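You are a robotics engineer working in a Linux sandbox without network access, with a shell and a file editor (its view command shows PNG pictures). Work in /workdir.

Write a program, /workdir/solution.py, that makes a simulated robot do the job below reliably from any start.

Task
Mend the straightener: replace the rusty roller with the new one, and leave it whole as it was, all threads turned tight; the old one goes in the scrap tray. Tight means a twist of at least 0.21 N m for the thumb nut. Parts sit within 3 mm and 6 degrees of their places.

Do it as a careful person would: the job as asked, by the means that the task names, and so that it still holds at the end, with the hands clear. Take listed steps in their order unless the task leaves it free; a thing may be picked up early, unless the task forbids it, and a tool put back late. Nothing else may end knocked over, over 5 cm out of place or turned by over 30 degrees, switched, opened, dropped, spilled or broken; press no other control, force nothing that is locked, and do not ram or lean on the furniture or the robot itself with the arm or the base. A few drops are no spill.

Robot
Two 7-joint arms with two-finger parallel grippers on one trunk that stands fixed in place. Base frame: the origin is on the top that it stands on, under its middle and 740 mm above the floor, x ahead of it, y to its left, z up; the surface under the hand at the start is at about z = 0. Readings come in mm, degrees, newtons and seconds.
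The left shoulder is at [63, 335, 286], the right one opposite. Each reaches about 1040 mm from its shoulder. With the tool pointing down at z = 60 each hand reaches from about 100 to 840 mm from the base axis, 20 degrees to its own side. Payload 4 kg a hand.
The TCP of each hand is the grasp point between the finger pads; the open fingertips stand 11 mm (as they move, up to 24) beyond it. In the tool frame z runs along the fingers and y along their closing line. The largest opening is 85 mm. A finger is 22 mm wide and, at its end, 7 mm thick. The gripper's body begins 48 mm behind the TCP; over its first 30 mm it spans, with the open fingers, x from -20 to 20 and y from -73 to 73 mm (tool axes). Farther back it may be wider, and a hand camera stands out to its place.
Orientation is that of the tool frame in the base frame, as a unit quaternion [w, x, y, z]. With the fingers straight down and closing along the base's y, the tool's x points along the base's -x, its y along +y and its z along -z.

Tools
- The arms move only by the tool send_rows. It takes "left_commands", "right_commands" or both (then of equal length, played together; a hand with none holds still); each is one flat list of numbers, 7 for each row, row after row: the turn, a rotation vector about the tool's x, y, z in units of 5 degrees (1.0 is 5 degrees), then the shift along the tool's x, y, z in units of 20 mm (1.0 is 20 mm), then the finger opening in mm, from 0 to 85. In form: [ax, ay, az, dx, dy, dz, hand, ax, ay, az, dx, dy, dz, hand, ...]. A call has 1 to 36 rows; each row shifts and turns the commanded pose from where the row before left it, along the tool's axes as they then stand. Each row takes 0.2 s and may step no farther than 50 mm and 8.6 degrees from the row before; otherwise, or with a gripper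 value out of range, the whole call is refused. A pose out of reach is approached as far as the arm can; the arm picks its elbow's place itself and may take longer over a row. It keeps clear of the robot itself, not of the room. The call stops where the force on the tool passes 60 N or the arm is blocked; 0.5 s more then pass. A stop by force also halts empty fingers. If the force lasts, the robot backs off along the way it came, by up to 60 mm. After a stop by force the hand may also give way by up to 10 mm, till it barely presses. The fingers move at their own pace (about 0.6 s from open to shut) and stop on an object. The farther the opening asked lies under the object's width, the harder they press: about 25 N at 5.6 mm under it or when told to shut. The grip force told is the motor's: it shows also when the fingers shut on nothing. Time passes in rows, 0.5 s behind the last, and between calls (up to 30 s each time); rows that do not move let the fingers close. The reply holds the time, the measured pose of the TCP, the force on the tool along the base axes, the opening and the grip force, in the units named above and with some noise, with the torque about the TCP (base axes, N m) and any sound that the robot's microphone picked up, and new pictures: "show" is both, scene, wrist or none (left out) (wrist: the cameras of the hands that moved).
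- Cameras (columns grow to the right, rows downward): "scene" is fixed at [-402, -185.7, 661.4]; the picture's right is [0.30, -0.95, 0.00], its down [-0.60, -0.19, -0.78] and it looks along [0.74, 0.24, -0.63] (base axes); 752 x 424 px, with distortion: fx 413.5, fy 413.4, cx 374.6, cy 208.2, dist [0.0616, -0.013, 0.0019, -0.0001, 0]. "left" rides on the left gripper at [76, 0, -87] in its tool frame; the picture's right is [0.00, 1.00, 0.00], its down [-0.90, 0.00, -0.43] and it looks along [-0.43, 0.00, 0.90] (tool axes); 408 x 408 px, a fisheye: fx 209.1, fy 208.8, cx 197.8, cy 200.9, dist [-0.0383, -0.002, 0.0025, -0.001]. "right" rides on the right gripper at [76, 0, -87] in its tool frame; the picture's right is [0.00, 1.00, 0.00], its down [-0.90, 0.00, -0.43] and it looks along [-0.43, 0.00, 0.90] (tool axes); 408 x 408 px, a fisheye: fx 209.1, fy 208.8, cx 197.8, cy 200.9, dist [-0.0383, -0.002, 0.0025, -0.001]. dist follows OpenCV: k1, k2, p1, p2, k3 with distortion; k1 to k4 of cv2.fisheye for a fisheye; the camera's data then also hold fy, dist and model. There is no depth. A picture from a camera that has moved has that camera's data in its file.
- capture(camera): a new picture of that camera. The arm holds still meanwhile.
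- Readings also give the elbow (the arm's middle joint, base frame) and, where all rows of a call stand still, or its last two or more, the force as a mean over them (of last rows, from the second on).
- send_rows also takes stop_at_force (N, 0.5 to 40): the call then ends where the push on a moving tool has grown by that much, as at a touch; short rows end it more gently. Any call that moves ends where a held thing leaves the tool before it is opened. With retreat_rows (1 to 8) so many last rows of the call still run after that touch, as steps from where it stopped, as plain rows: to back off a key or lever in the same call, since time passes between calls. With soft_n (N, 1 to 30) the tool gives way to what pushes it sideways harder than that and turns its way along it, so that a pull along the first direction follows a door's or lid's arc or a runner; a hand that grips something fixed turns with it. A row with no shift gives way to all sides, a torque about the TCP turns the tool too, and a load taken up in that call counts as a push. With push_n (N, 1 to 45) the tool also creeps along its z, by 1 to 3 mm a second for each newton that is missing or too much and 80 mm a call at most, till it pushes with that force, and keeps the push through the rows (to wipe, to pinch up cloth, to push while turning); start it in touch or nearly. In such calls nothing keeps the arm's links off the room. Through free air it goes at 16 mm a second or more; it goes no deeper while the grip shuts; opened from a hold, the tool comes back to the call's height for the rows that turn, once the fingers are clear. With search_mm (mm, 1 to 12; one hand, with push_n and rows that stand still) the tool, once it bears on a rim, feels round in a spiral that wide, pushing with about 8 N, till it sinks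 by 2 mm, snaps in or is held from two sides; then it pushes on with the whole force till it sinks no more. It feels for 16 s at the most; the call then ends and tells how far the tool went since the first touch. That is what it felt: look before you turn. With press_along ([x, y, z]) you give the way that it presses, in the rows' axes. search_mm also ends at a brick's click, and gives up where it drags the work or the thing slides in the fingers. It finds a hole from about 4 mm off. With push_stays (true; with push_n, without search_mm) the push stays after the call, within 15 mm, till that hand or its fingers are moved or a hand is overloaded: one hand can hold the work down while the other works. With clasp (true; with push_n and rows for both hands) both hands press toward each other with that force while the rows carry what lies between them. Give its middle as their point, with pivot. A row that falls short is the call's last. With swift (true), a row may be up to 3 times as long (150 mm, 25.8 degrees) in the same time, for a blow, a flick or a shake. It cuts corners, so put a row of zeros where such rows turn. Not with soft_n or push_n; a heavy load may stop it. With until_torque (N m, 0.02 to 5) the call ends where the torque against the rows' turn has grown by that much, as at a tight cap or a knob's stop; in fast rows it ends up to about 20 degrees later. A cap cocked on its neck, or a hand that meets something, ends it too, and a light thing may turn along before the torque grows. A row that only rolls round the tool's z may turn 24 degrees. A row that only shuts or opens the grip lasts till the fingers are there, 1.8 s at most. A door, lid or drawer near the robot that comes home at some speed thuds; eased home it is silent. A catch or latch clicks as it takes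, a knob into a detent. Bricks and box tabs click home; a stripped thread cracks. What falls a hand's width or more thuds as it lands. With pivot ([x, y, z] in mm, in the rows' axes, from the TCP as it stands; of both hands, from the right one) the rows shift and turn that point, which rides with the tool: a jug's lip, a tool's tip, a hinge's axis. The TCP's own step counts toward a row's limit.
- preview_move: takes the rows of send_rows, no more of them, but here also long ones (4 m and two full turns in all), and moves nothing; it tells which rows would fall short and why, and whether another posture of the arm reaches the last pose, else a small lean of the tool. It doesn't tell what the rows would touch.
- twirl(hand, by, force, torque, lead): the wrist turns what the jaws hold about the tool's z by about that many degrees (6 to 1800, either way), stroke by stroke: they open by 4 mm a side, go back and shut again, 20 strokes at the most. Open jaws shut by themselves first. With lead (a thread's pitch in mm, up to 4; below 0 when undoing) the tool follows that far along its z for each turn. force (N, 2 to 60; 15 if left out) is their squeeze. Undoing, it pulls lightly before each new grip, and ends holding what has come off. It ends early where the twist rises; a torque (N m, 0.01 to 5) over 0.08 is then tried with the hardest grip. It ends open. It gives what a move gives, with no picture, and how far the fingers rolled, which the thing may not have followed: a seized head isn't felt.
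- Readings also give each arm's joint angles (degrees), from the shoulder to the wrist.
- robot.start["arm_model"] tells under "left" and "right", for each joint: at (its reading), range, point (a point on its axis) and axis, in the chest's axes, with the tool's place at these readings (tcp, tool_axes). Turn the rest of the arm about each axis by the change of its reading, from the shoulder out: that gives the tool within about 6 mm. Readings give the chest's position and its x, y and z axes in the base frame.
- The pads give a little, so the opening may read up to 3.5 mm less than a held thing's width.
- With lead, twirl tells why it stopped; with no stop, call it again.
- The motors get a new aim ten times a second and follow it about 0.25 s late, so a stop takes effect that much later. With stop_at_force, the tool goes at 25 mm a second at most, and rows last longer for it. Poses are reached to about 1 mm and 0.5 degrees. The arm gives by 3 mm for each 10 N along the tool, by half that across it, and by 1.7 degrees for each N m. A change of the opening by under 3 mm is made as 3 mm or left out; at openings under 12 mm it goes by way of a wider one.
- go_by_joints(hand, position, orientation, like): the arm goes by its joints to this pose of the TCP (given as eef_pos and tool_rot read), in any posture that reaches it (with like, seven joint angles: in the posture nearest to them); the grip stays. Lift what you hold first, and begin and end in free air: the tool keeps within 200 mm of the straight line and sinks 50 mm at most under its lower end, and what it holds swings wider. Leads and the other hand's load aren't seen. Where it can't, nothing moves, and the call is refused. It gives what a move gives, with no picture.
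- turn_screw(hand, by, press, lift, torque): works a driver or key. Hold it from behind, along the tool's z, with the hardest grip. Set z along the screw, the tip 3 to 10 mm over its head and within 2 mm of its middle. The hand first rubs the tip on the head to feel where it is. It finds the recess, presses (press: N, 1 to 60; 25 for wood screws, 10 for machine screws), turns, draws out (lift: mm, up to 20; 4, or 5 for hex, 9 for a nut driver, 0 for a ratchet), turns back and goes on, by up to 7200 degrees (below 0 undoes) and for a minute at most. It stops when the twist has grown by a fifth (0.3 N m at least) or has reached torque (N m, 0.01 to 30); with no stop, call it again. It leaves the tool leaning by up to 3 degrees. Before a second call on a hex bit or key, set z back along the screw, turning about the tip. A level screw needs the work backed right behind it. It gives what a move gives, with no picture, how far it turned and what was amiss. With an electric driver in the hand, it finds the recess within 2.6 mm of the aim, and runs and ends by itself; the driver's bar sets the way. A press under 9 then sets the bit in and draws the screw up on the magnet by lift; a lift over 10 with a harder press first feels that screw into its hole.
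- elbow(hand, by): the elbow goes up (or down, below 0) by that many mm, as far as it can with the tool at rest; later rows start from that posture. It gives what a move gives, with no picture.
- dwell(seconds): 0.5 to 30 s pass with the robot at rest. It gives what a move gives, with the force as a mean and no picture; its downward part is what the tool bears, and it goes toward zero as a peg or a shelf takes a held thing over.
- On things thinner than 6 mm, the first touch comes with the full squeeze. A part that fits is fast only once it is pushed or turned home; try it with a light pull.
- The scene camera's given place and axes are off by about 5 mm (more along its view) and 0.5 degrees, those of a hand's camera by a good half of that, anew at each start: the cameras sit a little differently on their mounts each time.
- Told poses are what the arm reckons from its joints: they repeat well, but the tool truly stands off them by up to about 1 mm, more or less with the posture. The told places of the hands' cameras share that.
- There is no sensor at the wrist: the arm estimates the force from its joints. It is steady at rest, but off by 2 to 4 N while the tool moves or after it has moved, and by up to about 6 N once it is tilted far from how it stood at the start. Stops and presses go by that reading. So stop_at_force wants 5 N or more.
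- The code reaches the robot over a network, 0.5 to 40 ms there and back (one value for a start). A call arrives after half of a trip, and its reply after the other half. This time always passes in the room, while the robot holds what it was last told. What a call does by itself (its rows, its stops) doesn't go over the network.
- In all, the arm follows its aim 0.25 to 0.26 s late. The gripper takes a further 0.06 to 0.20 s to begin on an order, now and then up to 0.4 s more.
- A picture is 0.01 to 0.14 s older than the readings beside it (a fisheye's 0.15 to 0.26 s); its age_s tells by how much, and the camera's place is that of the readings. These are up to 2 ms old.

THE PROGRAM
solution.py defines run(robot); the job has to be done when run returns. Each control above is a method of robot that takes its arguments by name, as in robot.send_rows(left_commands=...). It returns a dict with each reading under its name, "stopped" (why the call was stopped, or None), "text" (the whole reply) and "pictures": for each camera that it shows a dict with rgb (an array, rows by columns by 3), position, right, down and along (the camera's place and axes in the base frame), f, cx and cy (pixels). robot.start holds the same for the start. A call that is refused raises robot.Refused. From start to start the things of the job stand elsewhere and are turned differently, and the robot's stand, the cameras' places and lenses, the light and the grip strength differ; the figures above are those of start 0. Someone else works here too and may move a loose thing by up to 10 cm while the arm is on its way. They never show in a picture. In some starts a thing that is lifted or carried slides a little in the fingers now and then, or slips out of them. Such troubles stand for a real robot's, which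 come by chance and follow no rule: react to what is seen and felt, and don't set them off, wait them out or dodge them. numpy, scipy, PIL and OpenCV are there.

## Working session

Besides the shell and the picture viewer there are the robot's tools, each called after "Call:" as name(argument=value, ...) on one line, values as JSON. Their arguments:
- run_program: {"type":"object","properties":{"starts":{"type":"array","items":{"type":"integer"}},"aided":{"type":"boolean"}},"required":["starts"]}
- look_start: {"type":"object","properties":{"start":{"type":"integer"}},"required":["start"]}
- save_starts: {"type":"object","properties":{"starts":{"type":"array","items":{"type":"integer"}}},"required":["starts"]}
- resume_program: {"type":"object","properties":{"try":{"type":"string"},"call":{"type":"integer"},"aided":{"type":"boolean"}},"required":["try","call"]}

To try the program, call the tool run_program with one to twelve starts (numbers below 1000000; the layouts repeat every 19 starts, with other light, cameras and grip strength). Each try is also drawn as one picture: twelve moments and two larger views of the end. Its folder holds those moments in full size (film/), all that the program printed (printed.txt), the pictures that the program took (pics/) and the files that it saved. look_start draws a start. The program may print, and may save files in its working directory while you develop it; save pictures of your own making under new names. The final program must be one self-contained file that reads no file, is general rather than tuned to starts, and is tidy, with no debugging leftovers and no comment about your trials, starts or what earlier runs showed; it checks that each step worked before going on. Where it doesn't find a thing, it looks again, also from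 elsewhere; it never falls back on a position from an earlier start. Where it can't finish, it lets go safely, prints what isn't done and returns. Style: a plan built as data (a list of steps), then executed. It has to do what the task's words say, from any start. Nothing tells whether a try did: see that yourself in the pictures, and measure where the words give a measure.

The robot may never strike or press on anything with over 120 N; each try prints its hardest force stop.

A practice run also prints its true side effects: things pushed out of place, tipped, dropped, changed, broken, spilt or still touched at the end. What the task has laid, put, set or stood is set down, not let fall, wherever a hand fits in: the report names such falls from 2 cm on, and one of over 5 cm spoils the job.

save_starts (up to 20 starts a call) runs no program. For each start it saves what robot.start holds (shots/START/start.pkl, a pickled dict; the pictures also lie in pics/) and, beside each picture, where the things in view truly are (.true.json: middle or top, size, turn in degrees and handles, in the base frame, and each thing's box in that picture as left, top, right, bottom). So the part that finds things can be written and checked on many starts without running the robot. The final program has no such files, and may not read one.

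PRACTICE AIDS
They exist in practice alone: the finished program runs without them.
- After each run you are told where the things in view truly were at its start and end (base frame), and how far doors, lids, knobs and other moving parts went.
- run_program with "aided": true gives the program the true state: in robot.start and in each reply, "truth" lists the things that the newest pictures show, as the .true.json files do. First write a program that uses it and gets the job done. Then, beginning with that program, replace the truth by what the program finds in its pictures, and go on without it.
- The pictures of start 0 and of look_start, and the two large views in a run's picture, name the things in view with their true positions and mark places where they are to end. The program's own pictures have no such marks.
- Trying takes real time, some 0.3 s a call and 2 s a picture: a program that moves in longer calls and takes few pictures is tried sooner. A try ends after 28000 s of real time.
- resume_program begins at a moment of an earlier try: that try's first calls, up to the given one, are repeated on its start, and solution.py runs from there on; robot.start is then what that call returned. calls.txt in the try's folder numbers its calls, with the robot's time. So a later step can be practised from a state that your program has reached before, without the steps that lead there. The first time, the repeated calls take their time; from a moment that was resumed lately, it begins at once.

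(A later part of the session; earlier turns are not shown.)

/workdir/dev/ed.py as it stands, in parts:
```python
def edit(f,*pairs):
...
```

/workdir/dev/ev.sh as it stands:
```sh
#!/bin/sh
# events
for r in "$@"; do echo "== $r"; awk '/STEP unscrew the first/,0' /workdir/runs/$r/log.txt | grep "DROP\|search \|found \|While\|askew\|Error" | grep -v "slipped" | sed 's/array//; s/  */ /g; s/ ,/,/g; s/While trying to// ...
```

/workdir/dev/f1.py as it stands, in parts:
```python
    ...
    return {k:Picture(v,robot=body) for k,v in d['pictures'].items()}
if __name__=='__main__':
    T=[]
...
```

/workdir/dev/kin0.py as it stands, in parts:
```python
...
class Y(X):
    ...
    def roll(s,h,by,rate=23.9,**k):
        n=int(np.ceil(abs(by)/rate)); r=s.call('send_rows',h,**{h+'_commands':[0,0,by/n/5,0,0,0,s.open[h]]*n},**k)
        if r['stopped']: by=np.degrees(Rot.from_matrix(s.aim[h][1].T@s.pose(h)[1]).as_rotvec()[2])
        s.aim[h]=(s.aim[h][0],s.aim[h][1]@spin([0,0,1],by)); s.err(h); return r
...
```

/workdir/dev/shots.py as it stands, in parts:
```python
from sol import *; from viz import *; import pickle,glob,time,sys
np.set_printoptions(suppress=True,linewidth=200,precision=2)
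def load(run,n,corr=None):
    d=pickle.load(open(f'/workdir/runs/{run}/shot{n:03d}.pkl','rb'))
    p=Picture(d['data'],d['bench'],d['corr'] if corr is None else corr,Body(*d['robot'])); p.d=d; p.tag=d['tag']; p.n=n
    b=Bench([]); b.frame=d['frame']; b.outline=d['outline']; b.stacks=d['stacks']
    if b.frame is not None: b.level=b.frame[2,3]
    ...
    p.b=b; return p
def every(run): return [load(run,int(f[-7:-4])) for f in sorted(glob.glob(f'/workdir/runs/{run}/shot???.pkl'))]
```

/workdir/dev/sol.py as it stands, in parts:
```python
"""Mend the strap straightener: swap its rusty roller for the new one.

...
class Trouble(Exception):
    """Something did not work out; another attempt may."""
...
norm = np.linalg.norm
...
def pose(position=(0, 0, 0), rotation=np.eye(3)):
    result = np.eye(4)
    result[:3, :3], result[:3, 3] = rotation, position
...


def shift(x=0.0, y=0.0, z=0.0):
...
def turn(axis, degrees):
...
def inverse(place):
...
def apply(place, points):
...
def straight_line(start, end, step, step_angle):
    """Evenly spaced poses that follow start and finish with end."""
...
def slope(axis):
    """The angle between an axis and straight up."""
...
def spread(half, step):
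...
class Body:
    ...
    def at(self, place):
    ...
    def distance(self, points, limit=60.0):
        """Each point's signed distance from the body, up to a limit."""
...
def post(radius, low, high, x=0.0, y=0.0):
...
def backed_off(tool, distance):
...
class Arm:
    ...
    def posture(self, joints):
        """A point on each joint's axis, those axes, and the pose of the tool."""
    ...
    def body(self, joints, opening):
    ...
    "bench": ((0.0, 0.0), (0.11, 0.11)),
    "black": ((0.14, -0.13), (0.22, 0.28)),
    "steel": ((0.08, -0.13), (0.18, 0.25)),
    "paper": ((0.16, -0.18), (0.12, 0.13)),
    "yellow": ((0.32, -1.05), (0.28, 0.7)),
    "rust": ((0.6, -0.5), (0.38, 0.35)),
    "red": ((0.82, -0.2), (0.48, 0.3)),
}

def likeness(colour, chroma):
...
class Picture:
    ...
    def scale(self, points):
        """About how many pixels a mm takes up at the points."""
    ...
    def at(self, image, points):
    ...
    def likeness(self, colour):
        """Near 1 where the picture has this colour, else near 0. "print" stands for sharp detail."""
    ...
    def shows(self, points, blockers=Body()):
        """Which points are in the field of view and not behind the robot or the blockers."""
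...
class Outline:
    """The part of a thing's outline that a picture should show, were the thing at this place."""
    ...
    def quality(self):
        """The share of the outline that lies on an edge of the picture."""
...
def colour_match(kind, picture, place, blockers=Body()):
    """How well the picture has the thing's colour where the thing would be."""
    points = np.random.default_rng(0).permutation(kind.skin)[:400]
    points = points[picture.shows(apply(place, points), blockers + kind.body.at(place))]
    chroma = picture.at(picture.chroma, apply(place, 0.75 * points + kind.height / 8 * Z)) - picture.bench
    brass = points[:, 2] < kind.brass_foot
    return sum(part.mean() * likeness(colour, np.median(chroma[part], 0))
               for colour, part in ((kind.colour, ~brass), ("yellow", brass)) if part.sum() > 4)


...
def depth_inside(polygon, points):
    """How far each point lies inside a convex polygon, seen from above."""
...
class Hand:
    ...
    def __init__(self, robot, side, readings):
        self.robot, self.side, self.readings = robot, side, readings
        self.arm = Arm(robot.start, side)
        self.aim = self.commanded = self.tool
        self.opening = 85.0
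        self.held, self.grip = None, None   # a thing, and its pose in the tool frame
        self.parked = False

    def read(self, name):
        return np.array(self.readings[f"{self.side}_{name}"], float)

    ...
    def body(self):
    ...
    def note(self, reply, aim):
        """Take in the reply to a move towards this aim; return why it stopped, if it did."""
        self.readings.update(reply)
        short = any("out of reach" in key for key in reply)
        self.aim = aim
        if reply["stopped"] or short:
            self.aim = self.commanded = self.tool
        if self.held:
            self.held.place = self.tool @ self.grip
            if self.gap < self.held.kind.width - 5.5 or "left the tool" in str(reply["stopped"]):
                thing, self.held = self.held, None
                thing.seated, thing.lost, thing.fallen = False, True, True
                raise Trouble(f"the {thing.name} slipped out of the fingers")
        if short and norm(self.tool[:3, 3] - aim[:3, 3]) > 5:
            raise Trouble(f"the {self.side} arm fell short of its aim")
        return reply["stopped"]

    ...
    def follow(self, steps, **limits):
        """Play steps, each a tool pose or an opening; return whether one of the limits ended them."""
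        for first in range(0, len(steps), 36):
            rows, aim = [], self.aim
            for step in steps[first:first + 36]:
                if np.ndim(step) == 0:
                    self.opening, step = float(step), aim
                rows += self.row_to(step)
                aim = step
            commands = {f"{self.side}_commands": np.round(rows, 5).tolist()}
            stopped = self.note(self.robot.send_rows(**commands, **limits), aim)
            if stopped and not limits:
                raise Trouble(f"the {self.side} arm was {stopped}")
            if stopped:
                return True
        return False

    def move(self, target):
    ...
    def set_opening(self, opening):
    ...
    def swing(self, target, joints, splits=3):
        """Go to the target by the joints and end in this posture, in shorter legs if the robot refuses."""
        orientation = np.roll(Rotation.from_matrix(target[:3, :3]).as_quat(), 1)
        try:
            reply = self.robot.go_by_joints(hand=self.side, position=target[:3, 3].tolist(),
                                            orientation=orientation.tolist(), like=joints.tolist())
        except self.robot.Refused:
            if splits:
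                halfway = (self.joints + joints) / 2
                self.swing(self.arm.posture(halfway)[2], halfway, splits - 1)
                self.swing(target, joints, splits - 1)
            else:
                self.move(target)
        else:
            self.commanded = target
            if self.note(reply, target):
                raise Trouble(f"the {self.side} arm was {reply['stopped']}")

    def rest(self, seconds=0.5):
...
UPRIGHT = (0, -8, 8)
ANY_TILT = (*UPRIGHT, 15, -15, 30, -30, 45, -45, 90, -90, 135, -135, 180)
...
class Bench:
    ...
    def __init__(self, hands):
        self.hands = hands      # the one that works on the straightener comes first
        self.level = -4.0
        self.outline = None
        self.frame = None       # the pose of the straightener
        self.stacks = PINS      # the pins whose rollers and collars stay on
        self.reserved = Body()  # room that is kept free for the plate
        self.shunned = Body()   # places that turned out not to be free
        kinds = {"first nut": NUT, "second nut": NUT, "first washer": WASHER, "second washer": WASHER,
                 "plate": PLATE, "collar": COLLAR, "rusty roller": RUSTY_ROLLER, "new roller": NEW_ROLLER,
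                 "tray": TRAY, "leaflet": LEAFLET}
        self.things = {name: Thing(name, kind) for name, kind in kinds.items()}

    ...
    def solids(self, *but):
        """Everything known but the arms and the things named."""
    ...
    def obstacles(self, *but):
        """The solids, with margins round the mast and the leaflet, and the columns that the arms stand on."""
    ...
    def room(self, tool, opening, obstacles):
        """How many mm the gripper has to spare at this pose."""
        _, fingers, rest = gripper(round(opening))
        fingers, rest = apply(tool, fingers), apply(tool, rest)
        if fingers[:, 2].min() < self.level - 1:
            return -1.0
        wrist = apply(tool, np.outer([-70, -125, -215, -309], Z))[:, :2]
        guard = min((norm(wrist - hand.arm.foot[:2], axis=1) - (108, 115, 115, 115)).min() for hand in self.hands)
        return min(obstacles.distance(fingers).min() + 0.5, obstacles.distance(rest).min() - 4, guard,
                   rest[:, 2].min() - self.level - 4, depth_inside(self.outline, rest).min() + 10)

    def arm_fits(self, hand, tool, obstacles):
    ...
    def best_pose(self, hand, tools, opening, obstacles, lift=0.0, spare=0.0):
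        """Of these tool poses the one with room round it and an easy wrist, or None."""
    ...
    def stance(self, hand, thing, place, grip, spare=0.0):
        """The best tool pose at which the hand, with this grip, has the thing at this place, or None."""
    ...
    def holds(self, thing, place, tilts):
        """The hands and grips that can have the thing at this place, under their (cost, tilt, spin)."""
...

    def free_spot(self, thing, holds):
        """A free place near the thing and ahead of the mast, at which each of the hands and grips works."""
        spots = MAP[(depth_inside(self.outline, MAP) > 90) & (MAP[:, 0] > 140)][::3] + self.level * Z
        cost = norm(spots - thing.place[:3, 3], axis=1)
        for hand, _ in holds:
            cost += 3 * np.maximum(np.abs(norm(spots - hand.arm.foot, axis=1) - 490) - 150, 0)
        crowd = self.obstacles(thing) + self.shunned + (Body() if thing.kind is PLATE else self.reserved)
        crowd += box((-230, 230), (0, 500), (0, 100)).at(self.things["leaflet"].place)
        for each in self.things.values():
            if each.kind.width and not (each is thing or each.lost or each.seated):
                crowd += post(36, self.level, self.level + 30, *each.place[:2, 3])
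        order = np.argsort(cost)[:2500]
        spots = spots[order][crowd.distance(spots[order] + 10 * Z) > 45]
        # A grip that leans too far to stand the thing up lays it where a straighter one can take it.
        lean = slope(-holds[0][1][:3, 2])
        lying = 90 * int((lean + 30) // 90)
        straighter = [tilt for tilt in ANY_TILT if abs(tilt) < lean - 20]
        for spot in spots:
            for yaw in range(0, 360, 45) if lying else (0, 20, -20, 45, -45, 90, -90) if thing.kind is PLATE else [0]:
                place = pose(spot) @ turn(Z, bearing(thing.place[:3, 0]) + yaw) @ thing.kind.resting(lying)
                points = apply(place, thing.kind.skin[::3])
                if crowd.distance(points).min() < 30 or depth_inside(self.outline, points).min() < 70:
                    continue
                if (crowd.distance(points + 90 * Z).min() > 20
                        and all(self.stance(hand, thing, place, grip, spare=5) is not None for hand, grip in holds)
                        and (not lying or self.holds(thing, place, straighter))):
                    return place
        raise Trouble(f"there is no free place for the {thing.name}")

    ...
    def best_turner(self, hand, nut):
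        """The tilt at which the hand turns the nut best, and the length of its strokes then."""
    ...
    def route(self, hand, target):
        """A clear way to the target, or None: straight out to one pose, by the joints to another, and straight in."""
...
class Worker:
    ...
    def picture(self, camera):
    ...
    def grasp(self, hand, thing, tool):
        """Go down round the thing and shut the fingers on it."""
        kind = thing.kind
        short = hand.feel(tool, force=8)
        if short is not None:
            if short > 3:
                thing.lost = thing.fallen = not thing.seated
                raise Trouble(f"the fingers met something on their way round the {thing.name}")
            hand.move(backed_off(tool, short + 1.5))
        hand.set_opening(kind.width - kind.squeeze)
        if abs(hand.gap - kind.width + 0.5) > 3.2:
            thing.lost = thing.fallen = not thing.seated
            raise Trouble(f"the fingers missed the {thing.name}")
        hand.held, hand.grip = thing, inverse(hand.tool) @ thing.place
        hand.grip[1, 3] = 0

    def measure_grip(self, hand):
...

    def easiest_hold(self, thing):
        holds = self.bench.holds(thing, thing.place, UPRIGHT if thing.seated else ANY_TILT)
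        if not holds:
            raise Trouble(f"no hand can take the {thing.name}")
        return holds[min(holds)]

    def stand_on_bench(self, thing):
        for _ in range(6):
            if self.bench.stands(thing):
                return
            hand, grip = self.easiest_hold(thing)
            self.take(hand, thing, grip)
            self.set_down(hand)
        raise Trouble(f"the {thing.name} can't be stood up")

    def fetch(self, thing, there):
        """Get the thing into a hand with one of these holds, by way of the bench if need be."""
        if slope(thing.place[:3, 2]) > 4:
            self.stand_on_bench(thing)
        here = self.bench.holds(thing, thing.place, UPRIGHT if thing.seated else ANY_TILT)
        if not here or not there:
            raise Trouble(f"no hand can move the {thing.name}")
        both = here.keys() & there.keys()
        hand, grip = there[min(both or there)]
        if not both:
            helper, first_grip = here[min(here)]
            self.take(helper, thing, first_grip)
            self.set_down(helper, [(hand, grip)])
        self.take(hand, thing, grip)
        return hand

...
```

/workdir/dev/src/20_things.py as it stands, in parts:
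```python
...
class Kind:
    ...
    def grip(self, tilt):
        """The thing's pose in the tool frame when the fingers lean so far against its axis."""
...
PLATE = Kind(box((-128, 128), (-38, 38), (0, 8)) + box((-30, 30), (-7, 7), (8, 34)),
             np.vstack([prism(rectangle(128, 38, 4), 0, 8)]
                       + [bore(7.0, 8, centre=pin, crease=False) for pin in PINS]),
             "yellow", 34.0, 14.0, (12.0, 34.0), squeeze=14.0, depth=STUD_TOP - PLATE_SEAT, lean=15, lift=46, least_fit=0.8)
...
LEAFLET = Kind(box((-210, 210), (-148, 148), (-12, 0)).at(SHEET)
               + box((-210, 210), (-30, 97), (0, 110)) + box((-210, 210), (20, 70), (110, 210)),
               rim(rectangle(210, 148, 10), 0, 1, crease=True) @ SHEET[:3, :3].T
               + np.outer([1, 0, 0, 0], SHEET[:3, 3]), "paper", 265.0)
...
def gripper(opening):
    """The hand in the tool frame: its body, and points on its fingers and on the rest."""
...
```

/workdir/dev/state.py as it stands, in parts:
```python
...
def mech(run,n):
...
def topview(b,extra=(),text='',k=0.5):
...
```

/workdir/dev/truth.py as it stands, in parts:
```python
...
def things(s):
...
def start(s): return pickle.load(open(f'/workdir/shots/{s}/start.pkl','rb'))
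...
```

View /workdir/runs/026_start25/film.png

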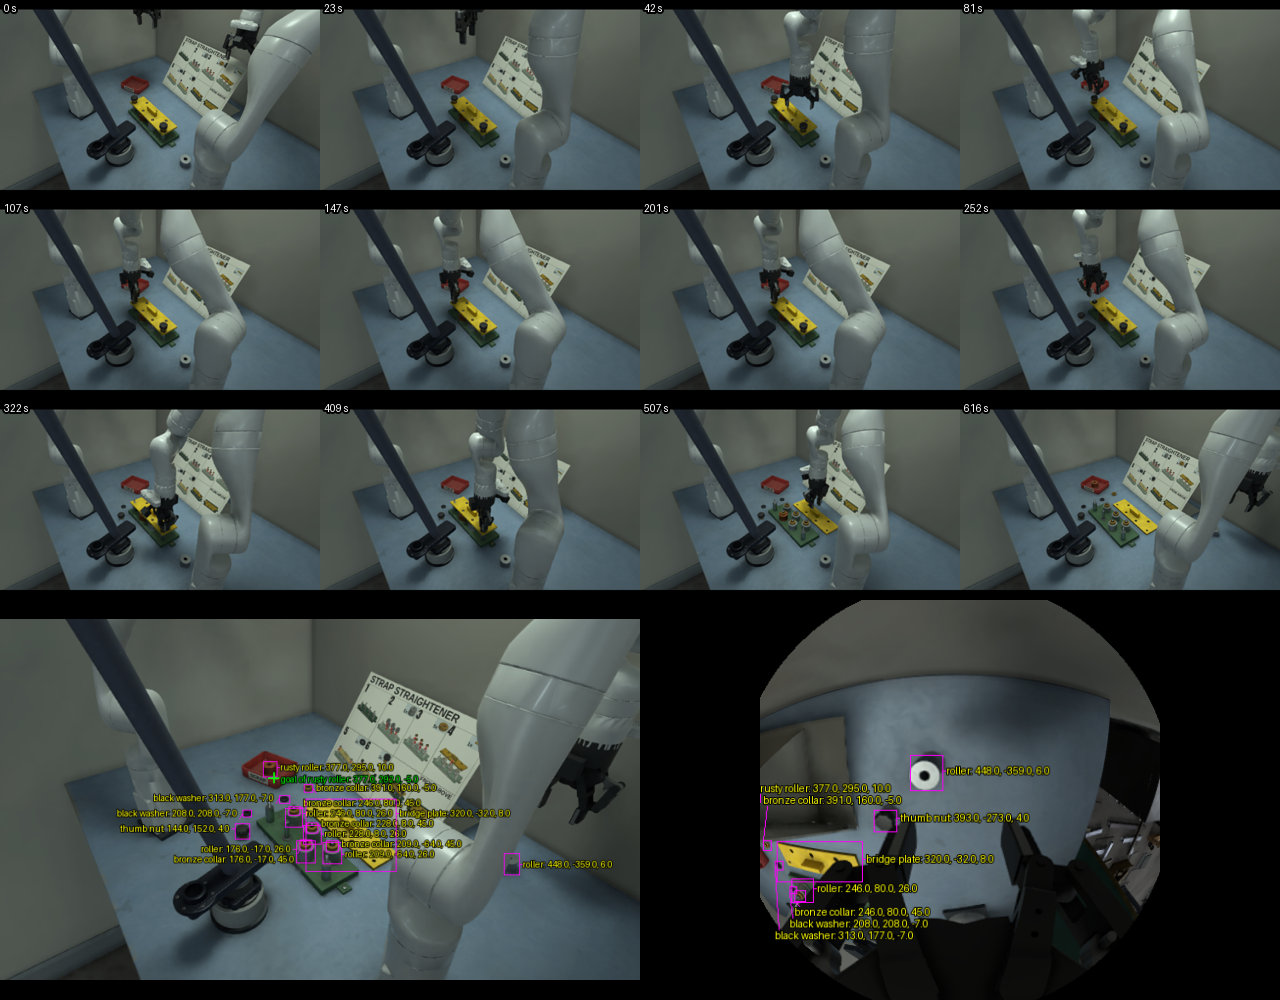

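```bash
cd /workdir/dev && grep "#220 " ../runs/026_start25/log.txt | cut -c1-130; ls ../runs/026_start22/shot*.pkl | tail -1;  ls ../runs/026_start24/shot*.pkl | tail -1; ./ev.sh 026_start24 026_start35 026_start19; cat > t.py <<'E'
from state import *
m=mech('026_start25',35); b=m.bench
h=[h for h in m.hands if h.side=='right'][0]
l=[l for l in open('../runs/026_start25/log.txt') if '#220 ' in l][0]
j=np.array(eval(re.findall(r'\[[-\d, ]+\]',l)[0]),float)
P,A,T=h.arm.posture(j); print(P[5],depth_inside(b.outline,P[3:]), depth_inside(b.outline,apply(T,gripper(40)[2])).min())
ims=[topview(b,[post(45,0,10,*P[5,:2])],'25')]
for run in('026_start22','026_start24'):
    n=int(sorted(glob.glob(f'../runs/{run}/shot*.pkl'))[-1][-7:-4]); m=mech(run,n); b=m.bench
    ims.append(topview(b,text=run))
    t=b.things['new roller' if '22' in run else 'second nut']; print(t.place)
cv2.imwrite('v.png',np.hstack([i[:,60:-60] for i in ims])[...,::-1])
E
python3 t.py
```

```text
  #220 592.3 r go go<reach [419.1, -363.6, 253.3] [-1.4, -0.9, -3.3] 0.08 38.8 [-19, 28, 0, 87, -15, 91, -30] {'stopped': 'stopped
../runs/026_start22/shot039.pkl
../runs/026_start24/shot025.pkl
== 026_start24
 search second nut True [19] (([309.42, 76.18, 9.88]), 68) sure 0.69 cpu 32.9
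 search second nut True [20, 21] (([308.84, 72.24, 16.5 ]), 90) sure 0.64 cpu 9.8
 askew [308.25 72.78 2.31] 82 0.66
 found second nut [308.84 72.24 7.2 ] err [-0.61 -0.71 0.2 ] tilt 90/90
 unscrew the second nut: no hand can take the second nut
== 026_start35
 search plate True [24] (([250.26, -41.41, 0. ]), 0) sure 0.84 cpu 0.5
 search plate True [25, 26] (([226.28, -39.96, 59.5 ]), 0) sure 0.56 cpu 0.7
 askew [225.91 -39.42 57.16] 2 0.93
 found plate [225.88 -39.7 56.9 ] err [ 0.88 -0.7 0.9 ] tilt 0/1
 search plate True [27] (([249.8, -41.68, 0. ]), 0) sure 0.84 cpu 0.5
 search plate True [28, 29] (([226.44, -39.81, 59.5 ]), 0) sure 0.55 cpu 0.7
 askew [226.04 -39.3 57.25] 1 0.92
 found plate [225.88 -39.7 56.9 ] err [ 0.88 -0.7 0.9 ] tilt 0/1
 search plate True [30] (([226.08, -40.06, 59.5 ]), 0) sure 0.41 cpu 0.5
 search plate True [31, 32] (([226.41, -39.81, 59.5 ]), 0) sure 0.73 cpu 0.7
 askew [226.13 -39.57 57.11] 1 0.97
 found plate [225.88 -39.7 56.9 ] err [ 0.88 -0.7 0.9 ] tilt 0/1
 search plate True [33] (([225.78, -39.59, 59.5 ]), 0) sure 0.49 cpu 0.5
 search plate True [34, 35] (([226.37, -39.85, 59.5 ]), 0) sure 0.74 cpu 0.7
 askew [226.07 -39.52 57.69] 1 0.96
 found plate [225.88 -39.7 56.9 ] err [ 0.88 -0.7 0.9 ] tilt 0/1
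 take off the plate: the plate does not keep still
 search plate True [37] (([226.12, -40.03, 59.5 ]), 0) sure 0.43 cpu 0.5
 search plate True [38, 39] (([226.44, -39.7, 59.5 ]), 0) sure 0.74 cpu 0.7
 askew [226.17 -39.44 57.28] 1 0.97
 found plate [225.88 -39.7 56.9 ] err [ 0.88 -0.7 0.9 ] tilt 0/1
 put the plate back: the plate did not stay where it was put
 search plate True [61] (([226.63, -40.16, 59.5 ]), 0) sure 0.73 cpu 0.5
 search plate True [62, 63] (([226.6, -40.19, 59.5 ]), 0) sure 0.74 cpu 0.7
 askew [226.2 -39.8 57.48] 1 0.97
 found plate [225.88 -39.7 56.9 ] err [ 0.88 -0.7 0.9 ] tilt 0/1
== 026_start19
 search collar True [29] (([ 282.55, -115.33, 0. ]), 0) sure 0.79 cpu 1.3
 search collar True [30, 31] (([ 282.91, -114.54, 0. ]), 0) sure 0.84 cpu 0.2
 askew [ 282.52 -115.25 -1.94] 3 0.90
 found collar [ 282.91 -114.54 0.2 ] err [ 0.91 -0.54 0.7 ] tilt 0/0
 search second nut False [53] (([ 295.86, -200.22, 0. ]), 0) sure 0.69 cpu 0.7
 found second nut [ 295.86 -200.22 0.2 ] err [-0.14 -1.22 -0.8 ] tilt 0/0
[ 516.68 -486.03  524.35] [211.69 129.45  33.65 101.49] 17.694558460691496
[[   1.      0.08    0.    114.95]
 [  -0.08    1.      0.   -262.87]
 [   0.      0.      1.     -2.9 ]
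 [   0.      0.      0.      1.  ]]
[[  0.    -0.84   0.55 308.84]
 [  0.     0.55   0.84  72.24]
 [ -1.     0.     0.     7.2 ]
 [  0.     0.     0.     1.  ]]
```

View /workdir/dev/v.png

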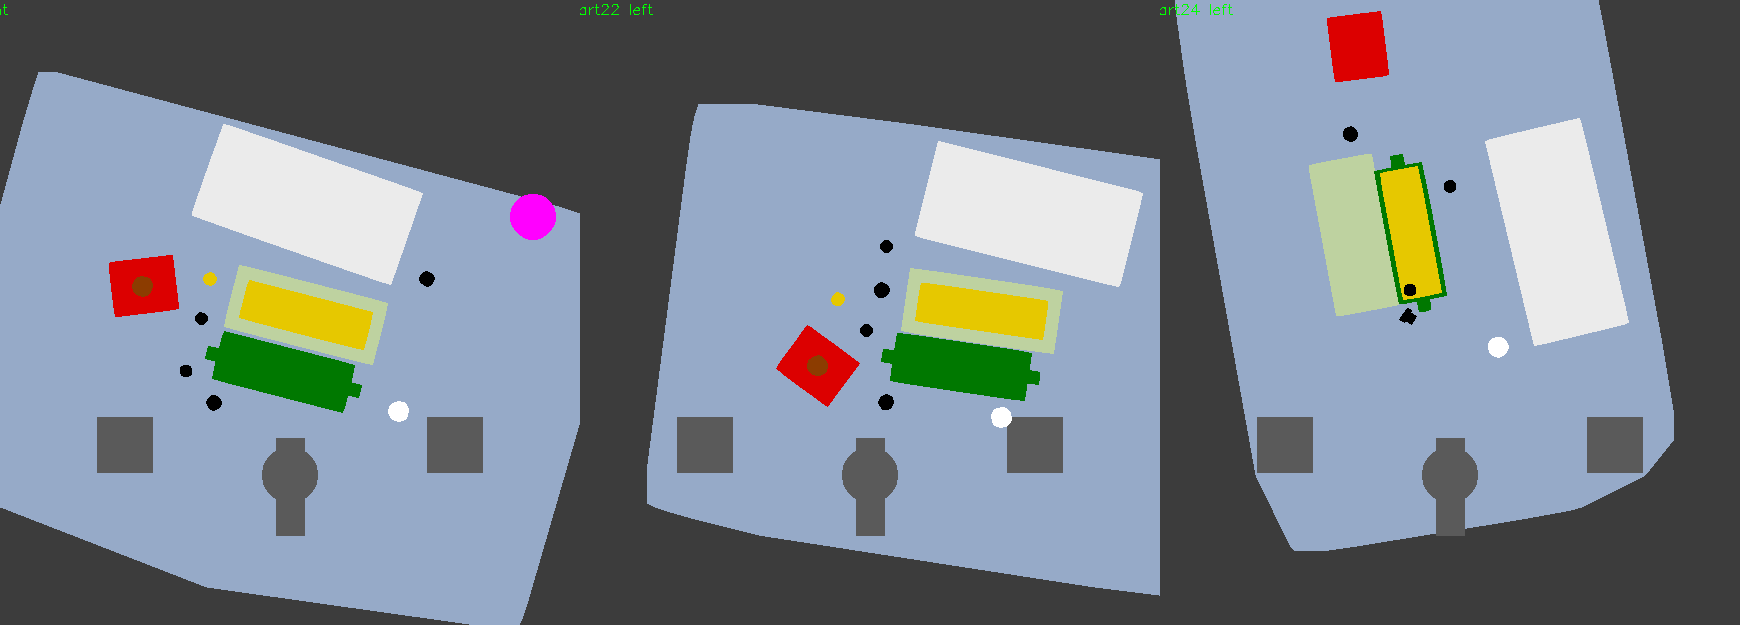

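```bash
cd /workdir/dev && grep -B1 "sight plate" ../runs/026_start35/log.txt | grep near | tr '\n' ';' | sed 's/  */ /g'; python3 show.py size=470 026_start35 24 30 31; cat > t.py <<'E'
from shots import *
for n in(24,27,30,31,32,33):
    p=load('026_start35',n); t=p.b.things['plate']; pl=t.seat; bl=p.b.solids(t)
    pts=PLATE.skin; pts=pts[p.shows(apply(pl,pts),bl+PLATE.body.at(pl))]
    w=apply(pl,.75*pts+PLATE.height/8*Z)
    print(n,p.tag,Outline(p,PLATE,pl,bl).quality(),colour_match(PLATE,p,pl,bl),np.median(p.at(p.chroma,w)-p.bench,0),np.median(p.at(p.rgb,w),0),p.bench)
E
python3 t.py
```

```text
 near yellow moved [0.04 0.07 0. ] sure 0.80; near yellow moved [-0.27 -0.05 0. ] sure 0.80; near yellow moved [ 0.05 -0.24 0. ] sure 0.77; near yellow moved [-0.11 0.1 0. ] sure 0.77; near yellow moved [ 0.12 -0.23 0. ] sure 0.78; near yellow moved [-0.01 -0.24 0. ] sure 0.80; near yellow moved [-0.03 -0.04 0. ] sure 0.81; near yellow moved [-0.02 0.24 0. ] sure 0.82; near yellow moved [ 0.18 -0.26 0. ] sure 0.79;24 approach<take<stand_on_bench<take_off 0.9566182205139757 0.5447261929512024 [ 0.48 -1.57] [79.05 59.02 10.03] [-0.2   0.03]
27 approach<take<stand_on_bench<take_off 0.9545304743032709 0.5378389358520508 [ 0.48 -1.58] [76.74 56.73  9.35] [-0.2   0.03]
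30 approach<take<stand_on_bench<take_off 0.9603319642638398 0.51462322473526 [ 0.48 -1.58] [75.46 56.    9.11] [-0.2   0.03]
31 look_round<examine<find<approach 0.9809070497558566 0.9337160587310791 [ 0.47 -1.31] [85.52 64.86 15.53] [-0.2   0.03]
32 look_round<examine<find<approach 0.923475832909308 0.9254185557365417 [ 0.47 -1.33] [85.83 65.86 15.67] [-0.2   0.03]
33 approach<take<stand_on_bench<take_off 0.9484106921653439 0.5149595737457275 [ 0.48 -1.58] [77.13 56.95  9.46] [-0.2   0.03]
```

View /workdir/dev/v.png

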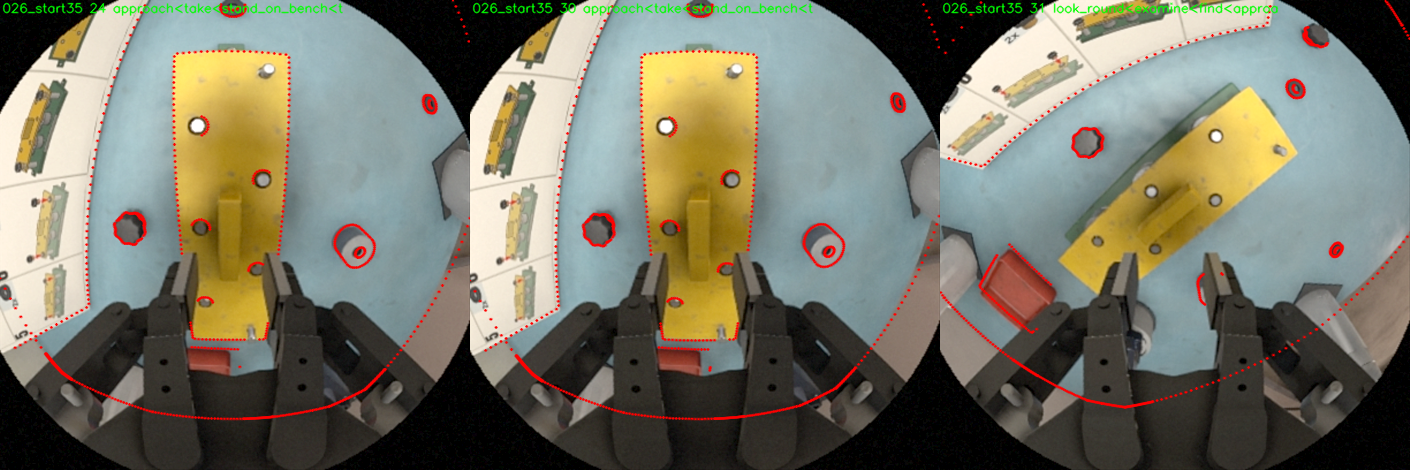

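```bash
cd /workdir/dev && nproc && cat > colstat.py <<'E'
from shots import *
from multiprocessing import Pool
import os
def one(run):
    out=[]
    for p in every(run):
        if p.d['camera']=='scene' or p.b.frame is None or p.n<10: continue
        for t in p.b.things.values():
            if t.lost or t.kind is LEAFLET: continue
            bl=p.b.solids(t); k=t.kind; o=Outline(p,k,t.place,bl)
            if o.share<.5 or o.quality()<.6 or p.scale(t.place[:3,3])<.5: continue
            pts=np.random.default_rng(0).permutation(k.skin)[:400]; pts=pts[p.shows(apply(t.place,pts),bl+k.body.at(t.place))]
            c=p.at(p.chroma,apply(t.place,.75*pts+k.height/8*Z))-p.bench; br=pts[:,2]<k.brass_foot
            n=t.name.replace('first ','').replace('second ','')
            if (~br).sum()>4: out.append((n,*np.median(c[~br],0),run))
            if br.sum()>8: out.append(('hub',*np.median(c[br],0),run))
    return out
if __name__=='__main__':
    runs=[os.path.basename(r) for a in sys.argv[1:] for r in glob.glob(f'../runs/{a}*')]
    R=sum(Pool(4).map(one,runs),[])
    col=dict(nut='black',washer='black',plate='yellow',collar='yellow',hub='yellow',tray='red'); col['new roller']='steel'; col['rusty roller']='rust'
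    for n in col:
        a=np.array([r[1:3] for r in R if r[0]==n])
        print(n,len(a),'r',np.percentile(a[:,0],[0,1,50,99,100]),'b',np.percentile(a[:,1],[0,1,50,99,100]),'like',np.percentile(likeness(col[n],a),[0,1,5,50]))
    pickle.dump(R,open('colstat.pkl','wb'))
E
OMP_NUM_THREADS=1 python3 colstat.py 022 025 026
```

```text
2
nut 971 r [0.06 0.07 0.14 0.24 0.3 ] b [-0.37 -0.26 -0.11 -0.03 -0.02] like [0.65 0.95 0.99 1.  ]
washer 1266 r [0.   0.01 0.11 0.27 0.34] b [-0.53 -0.29 -0.06  0.02  0.03] like [0.08 0.81 0.93 1.  ]
plate 725 r [0.22 0.23 0.32 0.48 0.5 ] b [-1.61 -1.57 -1.05 -0.73 -0.69] like [0.51 0.59 0.98 1.  ]
collar 257 r [0.14 0.29 0.39 0.56 0.62] b [-1.6  -1.56 -0.83 -0.53 -0.44] like [0.39 0.45 0.85 0.99]
hub 657 r [0.01 0.04 0.15 0.5  0.6 ] b [-1.4  -1.19 -0.14  0.01  0.04] like [0.02 0.03 0.04 0.1 ]
tray 178 r [0.57 0.61 0.82 1.15 1.19] b [-0.51 -0.49 -0.21 -0.04 -0.03] like [0.41 0.52 0.77 1.  ]
new roller 194 r [-0.01  0.01  0.11  0.27  0.28] b [-0.32 -0.26 -0.1   0.02  0.03] like [0.35 0.44 0.94 1.  ]
rusty roller 201 r [0.58 0.59 0.71 0.86 0.93] b [-0.76 -0.73 -0.5  -0.26 -0.25] like [0.5  0.72 0.87 0.99]
```

```bash
cd /workdir/dev && cat > e.py <<'E'
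from ed import edit
edit('30_vision.py',
('''    "black": ((0.14, -0.13), (0.22, 0.28)),
    "steel": ((0.08, -0.13), (0.18, 0.25)),
''','''    "black": ((0.15, -0.14), (0.24, 0.32)),
    "steel": ((0.12, -0.13), (0.22, 0.27)),
'''),
('''    "yellow": ((0.32, -1.05), (0.28, 0.7)),
    "rust": ((0.6, -0.5), (0.38, 0.35)),
    "red": ((0.82, -0.2), (0.48, 0.3)),
''','''    "yellow": ((0.35, -1.15), (0.34, 0.8)),
    "rust": ((0.72, -0.5), (0.36, 0.42)),
    "red": ((0.85, -0.22), (0.52, 0.36)),
'''),
('''    chroma = picture.at(picture.chroma, apply(place, 0.75''',None,
'''    brass, match = points[:, 2] < kind.brass_foot, 0.0
    for colour, part in ((kind.colour, points[~brass]), ("yellow", points[brass])):
        if len(part) > 4:
            chroma = picture.at(picture.chroma, apply(place, 0.75 * part + 0.25 * part.mean(0)))
            match += likeness(colour, np.median(chroma, 0) - picture.bench) * len(part) / len(points)
    return match
'''))
edit('60_bench.py',
('''rest[:, 2].min() - self.level - 4, depth_inside(self.outline, rest).min() + 10)''',
 '''rest[:, 2].min() - self.level - 4, wall)'''),
('''        return min(obstacles.distance(fingers).min() + 0.5,''','''        wall = min(depth_inside(self.outline, rest).min() - 10, depth_inside(self.outline, wrist).min() - 65)
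        return min(obstacles.distance(fingers).min() + 0.5,'''))
E
python3 e.py; ./build.sh sol.py; cat > t.py <<'E'
from state import *
import os
def last(run): return int(sorted(glob.glob(f'../runs/{run}/shot*.pkl'))[-1][-7:-4])
def parts(b,tool,opening,obs):
    _,f,r=gripper(round(opening)); f,r=apply(tool,f),apply(tool,r); w=apply(tool,np.outer([-70,-125,-215,-309],Z))[:,:2]
    g=min((norm(w-h.arm.foot[:2],axis=1)-(108,115,115,115)).min() for h in b.hands)
    return np.array([obs.distance(f).min()+.5,obs.distance(r).min()-4,g,min(depth_inside(b.outline,r).min()-10,depth_inside(b.outline,w).min()-65)])
for r in sorted(glob.glob('../runs/02[256]_*')):
    run=os.path.basename(r)
    n=[p for p in range(20,last(run)+1) if pickle.load(open(f'{r}/shot{p:03d}.pkl','rb'))['tag'].startswith('release<scrap')]
    if not n: continue
    m=mech(run,n[0]); b=m.bench; t=b.things['new roller']; H=b.holds(t,t.place,ANY_TILT); obs=b.obstacles(t)
    s=''
    if H:
        h,g=H[min(H)]; s=parts(b,b.stance(h,t,t.place,g),54,obs)
    ro=b.things['rusty roller']; T=b.holds(ro,b.things['tray'].place@shift(z=4),ANY_TILT)
    print(run,int(run[9:])%19,t.place[:2,3].round(),[(k[1],H[k][0].side[0]) for k in sorted(H)][:5],s,'tray',len(T),[b.best_turner(m.hands[0],b.things[x]) for x in('first nut','second nut')].__repr__().replace('np.float64',''))
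E
python3 t.py 2>&1 | sed "s/'//g; s/  */ /g; s/, /,/g; s/\.0*[0-9]*)/)/g" | cut -c1-170
```

```text
022_start13 13 [ 249. -214.] [(0,l),(-8,l),(8,l),(-15,l),(15,l)] [ 25.96 22.03 106.76 252.19] tray 14 [(0,(200)),(-8,(70))]
022_start3 3 [ 118. -260.] [(-15,l)] [ 10.47 5.7 0.31 259.64] tray 14 [(0,(200)),(0,(125))]
022_start4 4 [98. -1.] [(-15,r),(15,r),(-30,r),(30,r),(-45,r)] [ 29.83 3.5 216.94 221.99] tray 13 [(0,(200)),(0,(200))]
022_start5 5 [253. -94.] [(0,l),(-8,l),(8,l),(-15,l),(15,l)] [ 36.86 22.19 189.54 218.52] tray 3 [(0,(200)),(0,(200))]
022_start6 6 [ 127. -215.] [(-30,r),(0,l),(-8,l),(8,l),(-45,r)] [ 39.69 27.8 65.64 310.36] tray 14 [(0,(200)),(0,(200))]
022_start8 8 [257. -55.] [(0,r),(-8,r),(8,r),(-15,r),(15,r)] [ 31.45 27.88 223.09 333.42] tray 10 [(0,(200)),(0,(200))]
025_start10 10 [ 143. -140.] [(0,l),(-8,l),(8,l),(-15,l),(15,l)] [ 40.01 42.42 92.64 146.63] tray 14 [(0,(200)),(0,(200))]
025_start11 11 [106. 17.] [(-15,r),(15,r),(-30,r),(30,r),(-45,r)] [ 39.05 11.39 204.4 277.53] tray 11 [(0,(200)),(0,(200))]
025_start12 12 [ 98. -214.] [(0,l),(-8,l),(8,l),(-15,l),(15,l)] [ 29.04 28.28 7.14 151.71] tray 9 [(0,(200)),(0,(200))]
025_start14 14 [196. -62.] [(0,r),(-8,r),(8,r),(-15,r),(15,r)] [ 42.12 27.99 185.81 318.34] tray 10 [(0,(200)),(0,(200))]
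025_start15 15 [104. 91.] [(0,r),(-8,r),(8,r),(-15,r),(15,r)] [ 50.52 23.48 128.19 246.15] tray 7 [(0,(200)),(0,(200))]
025_start16 16 [ 107. -116.] [(0,l),(-8,l),(8,l),(-15,l),(15,l)] [ 32.41 36.35 104.14 180.96] tray 8 [(0,(80)),(0,(200))]
025_start17 17 [386. 208.] [(0,r),(-8,r),(8,r),(-15,r),(15,r)] [ 38.35 28.72 233.24 185.26] tray 11 [(0,(200)),(0,(200))]
025_start18 18 [ 226. -354.] [(0,l),(-8,l),(8,l),(-15,l),(15,l)] [ 50.91 43.07 52.85 232.95] tray 14 [(0,(200)),(0,(200))]
025_start3 3 [ 118. -260.] [(-15,l)] [ 11.64 4.05 2.34 258.07] tray 14 [(0,(200)),(0,(125))]
025_start9 9 [ 73. -72.] [(-30,r),(30,r),(-8,l),(-45,r),(-15,l)] [ 22.8 22.02 140.13 303.32] tray 14 [(0,(200)),(0,(200))]
026_start19 0 [ 1. -165.] [(0,l),(-8,l),(8,l),(-15,l),(15,l)] [ 52.21 37.38 60.6 184.68] tray 14 [(0,(200)),(0,(200))]
026_start20 1 [245. 250.] [(-15,l),(-30,l),(0,r),(-8,r),(8,r)] [ 57.41 47.01 115.11 160.11] tray 8 [(0,(200)),(0,(200))]
026_start21 2 [ 358. -300.] [(0,l),(-8,l),(8,l),(-15,l),(15,l)] [ 27.85 30.9 184.37 310.93] tray 14 [(0,(200)),(0,(200))]
026_start22 3 [ 115. -263.] [] tray 14 [(0,(200)),(0,(125))]
026_start23 4 [101. -0.] [(-15,r),(15,r),(-30,r),(30,r),(45,r)] [ 30.14 5.3 214.63 219.72] tray 13 [(0,(200)),(0,(200))]
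026_start25 6 [ 122. -216.] [(-30,r),(0,l),(-8,l),(8,l),(-45,r)] [ 37.68 21.63 62.65 318.62] tray 14 [(0,(200)),(0,(200))]
026_start26 7 [281. 94.] [(0,r),(-8,r),(8,r),(-15,r),(15,r)] [ 29.98 27.53 207.68 265.64] tray 9 [(0,(200)),(0,(200))]
026_start27 8 [256. -56.] [(0,r),(-8,r),(8,r),(-15,r),(15,r)] [ 32.58 28.63 221.9 331.84] tray 10 [(0,(200)),(0,(200))]
026_start32 13 [ 246. -217.] [(0,l),(-8,l),(8,l),(-15,l),(15,l)] [ 30.24 27.15 102.3 263.74] tray 14 [(0,(200)),(-8,(70))]
026_start33 14 [196. -63.] [(0,r),(-8,r),(8,r),(-15,r),(15,r)] [ 60.5 46.33 184.56 316.5 ] tray 9 [(0,(200)),(0,(200))]
026_start35 16 [ 103. -122.] [(0,l),(-8,l),(8,l),(-15,l),(15,l)] [ 39.85 39.03 96.91 175.11] tray 8 [(0,(85)),(0,(200))]
```

```bash
cd /workdir/dev && cat >> state.py <<'E'
import os
def last(run): return int(sorted(glob.glob(f'../runs/{run}/shot*.pkl'))[-1][-7:-4])
def parts(b,tool,opening,obs):
    _,f,r=gripper(round(opening)); f,r=apply(tool,f),apply(tool,r); w=apply(tool,np.outer([-70,-125,-215,-309],Z))[:,:2]
    g=min((norm(w-h.arm.foot[:2],axis=1)-(108,115,115,115)).min() for h in b.hands)
    return np.array([obs.distance(f).min()+.5,obs.distance(r).min()-4,g,f[:,2].min()-b.level+10])
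E
cat > t.py <<'E'
from state import *
run='026_start22'; m=mech(run,last(run)); b=m.bench; t=b.things['new roller']; obs=b.obstacles(t)
for tilt in(-45,-38,-30,-22,-15,15,22,30,38,45):
    R=[]
    for spin in range(0,360,5):
        tool=pose(t.place[:3,3])@turn(Z,spin)@inverse(t.kind.grip(tilt))
        P=np.min([parts(b,backed_off(tool,k),54,obs) for k in(0,12,35,70)],0)
        R.append((P.min(),spin,P.round(),[h.side[0] for h in m.hands if b.arm_fits(h,tool,obs) and b.arm_fits(h,backed_off(tool,70),obs)]))
    R.sort(key=lambda r:-r[0]); print(tilt,[(r[1],round(r[0]),''.join(r[3])) for r in R[:9]],R[0][2])
E
python3 t.py | sed "s/'//g; s/, /,/g"; grep -h "would meet\|other arm" ../runs/*/log.txt ../runs/*/printed.txt | grep -v "robot's body" | cut -c1-200 | head -5
```

```text
-45 [(105,2,),(110,0,),(100,-1,r),(65,-1,lr),(95,-4,r),(70,-4,lr),(115,-5,),(75,-7,lr),(350,-7,lr)] [ 2.  2. 22. 21.]
-38 [(105,2,l),(70,0,lr),(100,-1,),(65,-2,lr),(75,-3,lr),(80,-3,lr),(110,-3,),(95,-4,),(90,-6,r)] [ 2.  2. 16. 21.]
-30 [(80,1,l),(75,0,l),(100,-1,l),(85,-2,l),(70,-2,l),(65,-2,l),(105,-3,l),(55,-3,l),(60,-3,l)] [ 4.  1. 17. 21.]
-22 [(10,3,l),(85,3,l),(15,1,l),(90,1,l),(80,1,l),(5,0,l),(95,0,),(20,0,l),(65,-2,l)] [ 7.  3.  4. 21.]
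-15 [(30,-1,l),(25,-1,l),(20,-2,l),(80,-2,l),(65,-3,l),(85,-3,l),(70,-3,l),(15,-3,l),(75,-3,l)] [10. -0. -1. 21.]
15 [(270,-15,l),(190,-15,l),(275,-17,l),(185,-18,l),(195,-18,l),(280,-20,l),(265,-20,l),(180,-20,l),(295,-20,l)] [  5. -15.  -4.  21.]
22 [(280,-3,l),(180,-4,l),(185,-5,l),(275,-6,l),(285,-7,l),(175,-9,l),(190,-9,l),(270,-10,l),(290,-12,l)] [ 4. -3.  2. 21.]
30 [(260,-1,l),(280,-1,l),(255,-1,l),(265,-2,l),(250,-2,l),(245,-2,l),(285,-3,l),(235,-3,l),(240,-3,l)] [ 4. -1. 17. 21.]
38 [(285,2,l),(250,0,l),(280,-1,l),(240,-2,l),(245,-2,l),(255,-3,l),(260,-3,l),(290,-3,),(185,-4,l)] [ 2.  2. 16. 21.]
45 [(285,2,),(290,0,),(280,-1,l),(245,-1,l),(240,-3,l),(275,-4,l),(250,-4,l),(295,-5,),(235,-5,l)] [ 2.  2. 22. 21.]
  #161 460.8 l se lift<unscrew [123.7, -247.9, 147.6] [-1.5, -1.4, -2.1] 0.25 32.3 [85, 40, 5, 80, -8, 53, -153] {'left hand out of reach, approached as far as the arm can': 'row 9 (row 9: the arm wou
  #160 465.2 l se lift<unscrew [124.2, -247.3, 150.1] [0.6, 2.9, -0.9] 0.02 31.8 [84, 39, 4, 80, -6, 53, -154] {'left hand out of reach, approached as far as the arm can': 'row 9 (row 9: the arm would
  #47 103.7 l se move<go [124.9, -250.4, 255.2] [-1.4, 0.0, 0.4] 0.23 46.4 [84, 40, 2, 57, -1, 83, -149] {'left hand out of reach, approached as far as the arm can': 'row 3 (row 3: the arm would meet 
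-50 -95 left hand would fall short: row 3 (row 3: the arm would meet the other arm; short by 52.0 mm and 0.0 degrees; no clear posture reaches the last pose from here)
-50 -110 left hand would fall short: row 3 (row 3: the arm would meet the other arm; short by 38.0 mm and 0.0 degrees; no clear posture reaches the last pose from here)
```

```bash
cd /workdir/dev && cat > e.py <<'E'
from ed import edit
edit('50_hand.py',
("""        self.parked = False

""","""        self.parked = False
        self.knocks = 0

"""),
("""            if self.gap < self.held.kind.width - 5.5 or""","""            if self.gap < self.opening + 2.5 or"""),
("""            rows, aim = [], self.aim
""","""            rows, start, aim = [], self.aim, self.aim
"""),
("""                raise Trouble(f"the {self.side} arm was {stopped}")
            if stopped:
                return True
        return False
""","""                self.recoil(start)
            if stopped:
                return True
        return False

    def recoil(self, start):
        \"\"\"Draw back from something that was met unawares on the way from the start.\"\"\"
        self.knocks += 1
        self.follow(straight_line(self.aim, start, 15, 4)[:3], stop_at_force=40)
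        raise Trouble(f"the {self.side} arm met something")
"""),
("""        orientation = np.roll(Rotation.from_matrix(target[:3, :3]).as_quat(), 1)
""","""        start, orientation = self.aim, np.roll(Rotation.from_matrix(target[:3, :3]).as_quat(), 1)
"""),
("""                raise Trouble(f"the {self.side} arm was {reply['stopped']}")
""","""                self.recoil(start)
"""))
edit('60_bench.py',
("""        wall = min(depth_inside(self.outline, rest).min() - 10, depth_inside(self.outline, wrist).min() - 65)
""","""        wall = min(depth_inside(self.outline, rest).min() - 15, depth_inside(self.outline, wrist).min() - 70)
        wall -= 20 * sum(hand.knocks for hand in self.hands)
"""),
("""    def free_spot(self, thing, holds):""",
'''    def makeshift_holds(self, thing):
        """A hold for a small part in a tight place: from any side, however it lies, and off the pads' middle."""
        kind, obstacles = thing.kind, self.obstacles(thing)
        foot = shift(*apply(thing.place, kind.height / 2 * Z)[:2], apply(thing.place, kind.skin)[:, 2].min())
        grips = [kind.grip(tilt) @ shift(aside) for tilt in spread(min(kind.lean, 45), 8) for aside in (-5, 0, 5)]
        tools = [foot @ turn(Z, spin) @ inverse(grip) for spin in range(0, 360, 10) for grip in grips]
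        tools = [tool for tool in tools if self.room(tool, kind.opening, obstacles) > 1]
        for hand in self.hands:
            tool = self.best_pose(hand, tools, kind.opening, obstacles, kind.lift, spare=1)
            if tool is not None:
                return {"makeshift": (hand, inverse(tool) @ thing.place)}
        return {}

    def free_spot(self, thing, holds):'''),
("if abs(tilt) < lean - 20]","if abs(tilt) < max(lean, 90) - 20]"))
edit('70_job.py',
("""        hand.set_opening(kind.width - kind.squeeze)
        if abs(hand.gap - kind.width + 0.5) > 3.2:
""","""        widths = [kind.width]
        if kind.tumbles and abs(tool[:3, 1] @ thing.place[:3, 2]) > 0.15:
            widths += [kind.height, np.hypot(kind.width, kind.height)]
        hand.set_opening(min(widths) - kind.squeeze)
        if not min(widths) - 3.7 < hand.gap < max(widths) + 2.7:
"""),
("""        hand.grip[1, 3] = 0
""","""        hand.grip[1, 3] -= apply(hand.grip, kind.height / 2 * Z)[1]
"""),
("""    def easiest_hold(self, thing):
""","    def stand_on_bench",
'''    def ways_to_take(self, thing):
        """The holds by which the thing can be taken from where it is."""
        holds = self.bench.holds(thing, thing.place, UPRIGHT if thing.seated else ANY_TILT)
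        if not holds and not thing.seated and thing.kind is not PLATE:
            holds = self.bench.makeshift_holds(thing)
        if not holds:
            thing.lost = not thing.seated   # It may have been seen amiss.
            raise Trouble(f"no hand can take the {thing.name}")
        return holds

    def easiest_hold(self, thing):
        holds = self.ways_to_take(thing)
        return holds[min(holds)]

'''),
("""        here = self.bench.holds(thing, thing.place, UPRIGHT if thing.seated else ANY_TILT)
        if not here or not there:
            raise Trouble(f"no hand can move the {thing.name}")
""","""        if not there:
            raise Trouble(f"no hand can bring the {thing.name} to its place")
        here = self.ways_to_take(thing)
"""))
E
python3 e.py; ./build.sh sol.py; cat > t.py <<'E'
from state import *
for run,name in(('026_start22','new roller'),('026_start24','second nut')):
    m=mech(run,last(run)); b=m.bench; t=b.things[name]; obs=b.obstacles(t)
    t0=time.time(); h,g=m.easiest_hold(t); tool=b.stance(h,t,t.place,g)
    print(run,h.side,time.time()-t0,slope(-tool[:3,2]),tool[:3,1]@t.place[:3,2],parts(b,tool,t.kind.opening,obs), b.route(h,backed_off(tool,t.kind.lift)) is not None)
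    t0=time.time(); print(b.free_spot(t,[(h,g)])[:3,2:].T,time.time()-t0)
E
python3 t.py
```

```text
026_start22 left 2.102022647857666 22.500000000000004 1.2246467991473532e-16 [ 7.14  2.29  5.   21.18] True
[[   0.     0.     1. ]
 [ 168.  -392.    -2.9]] 0.07844185829162598
026_start24 left 2.2487456798553467 15.000000000000043 -0.9741066032381599 [ 12.26  22.9  161.42  22.39] True
[[ -0.21   0.98   0.  ]
 [282.48  44.26   7.2 ]] 0.07024478912353516
```

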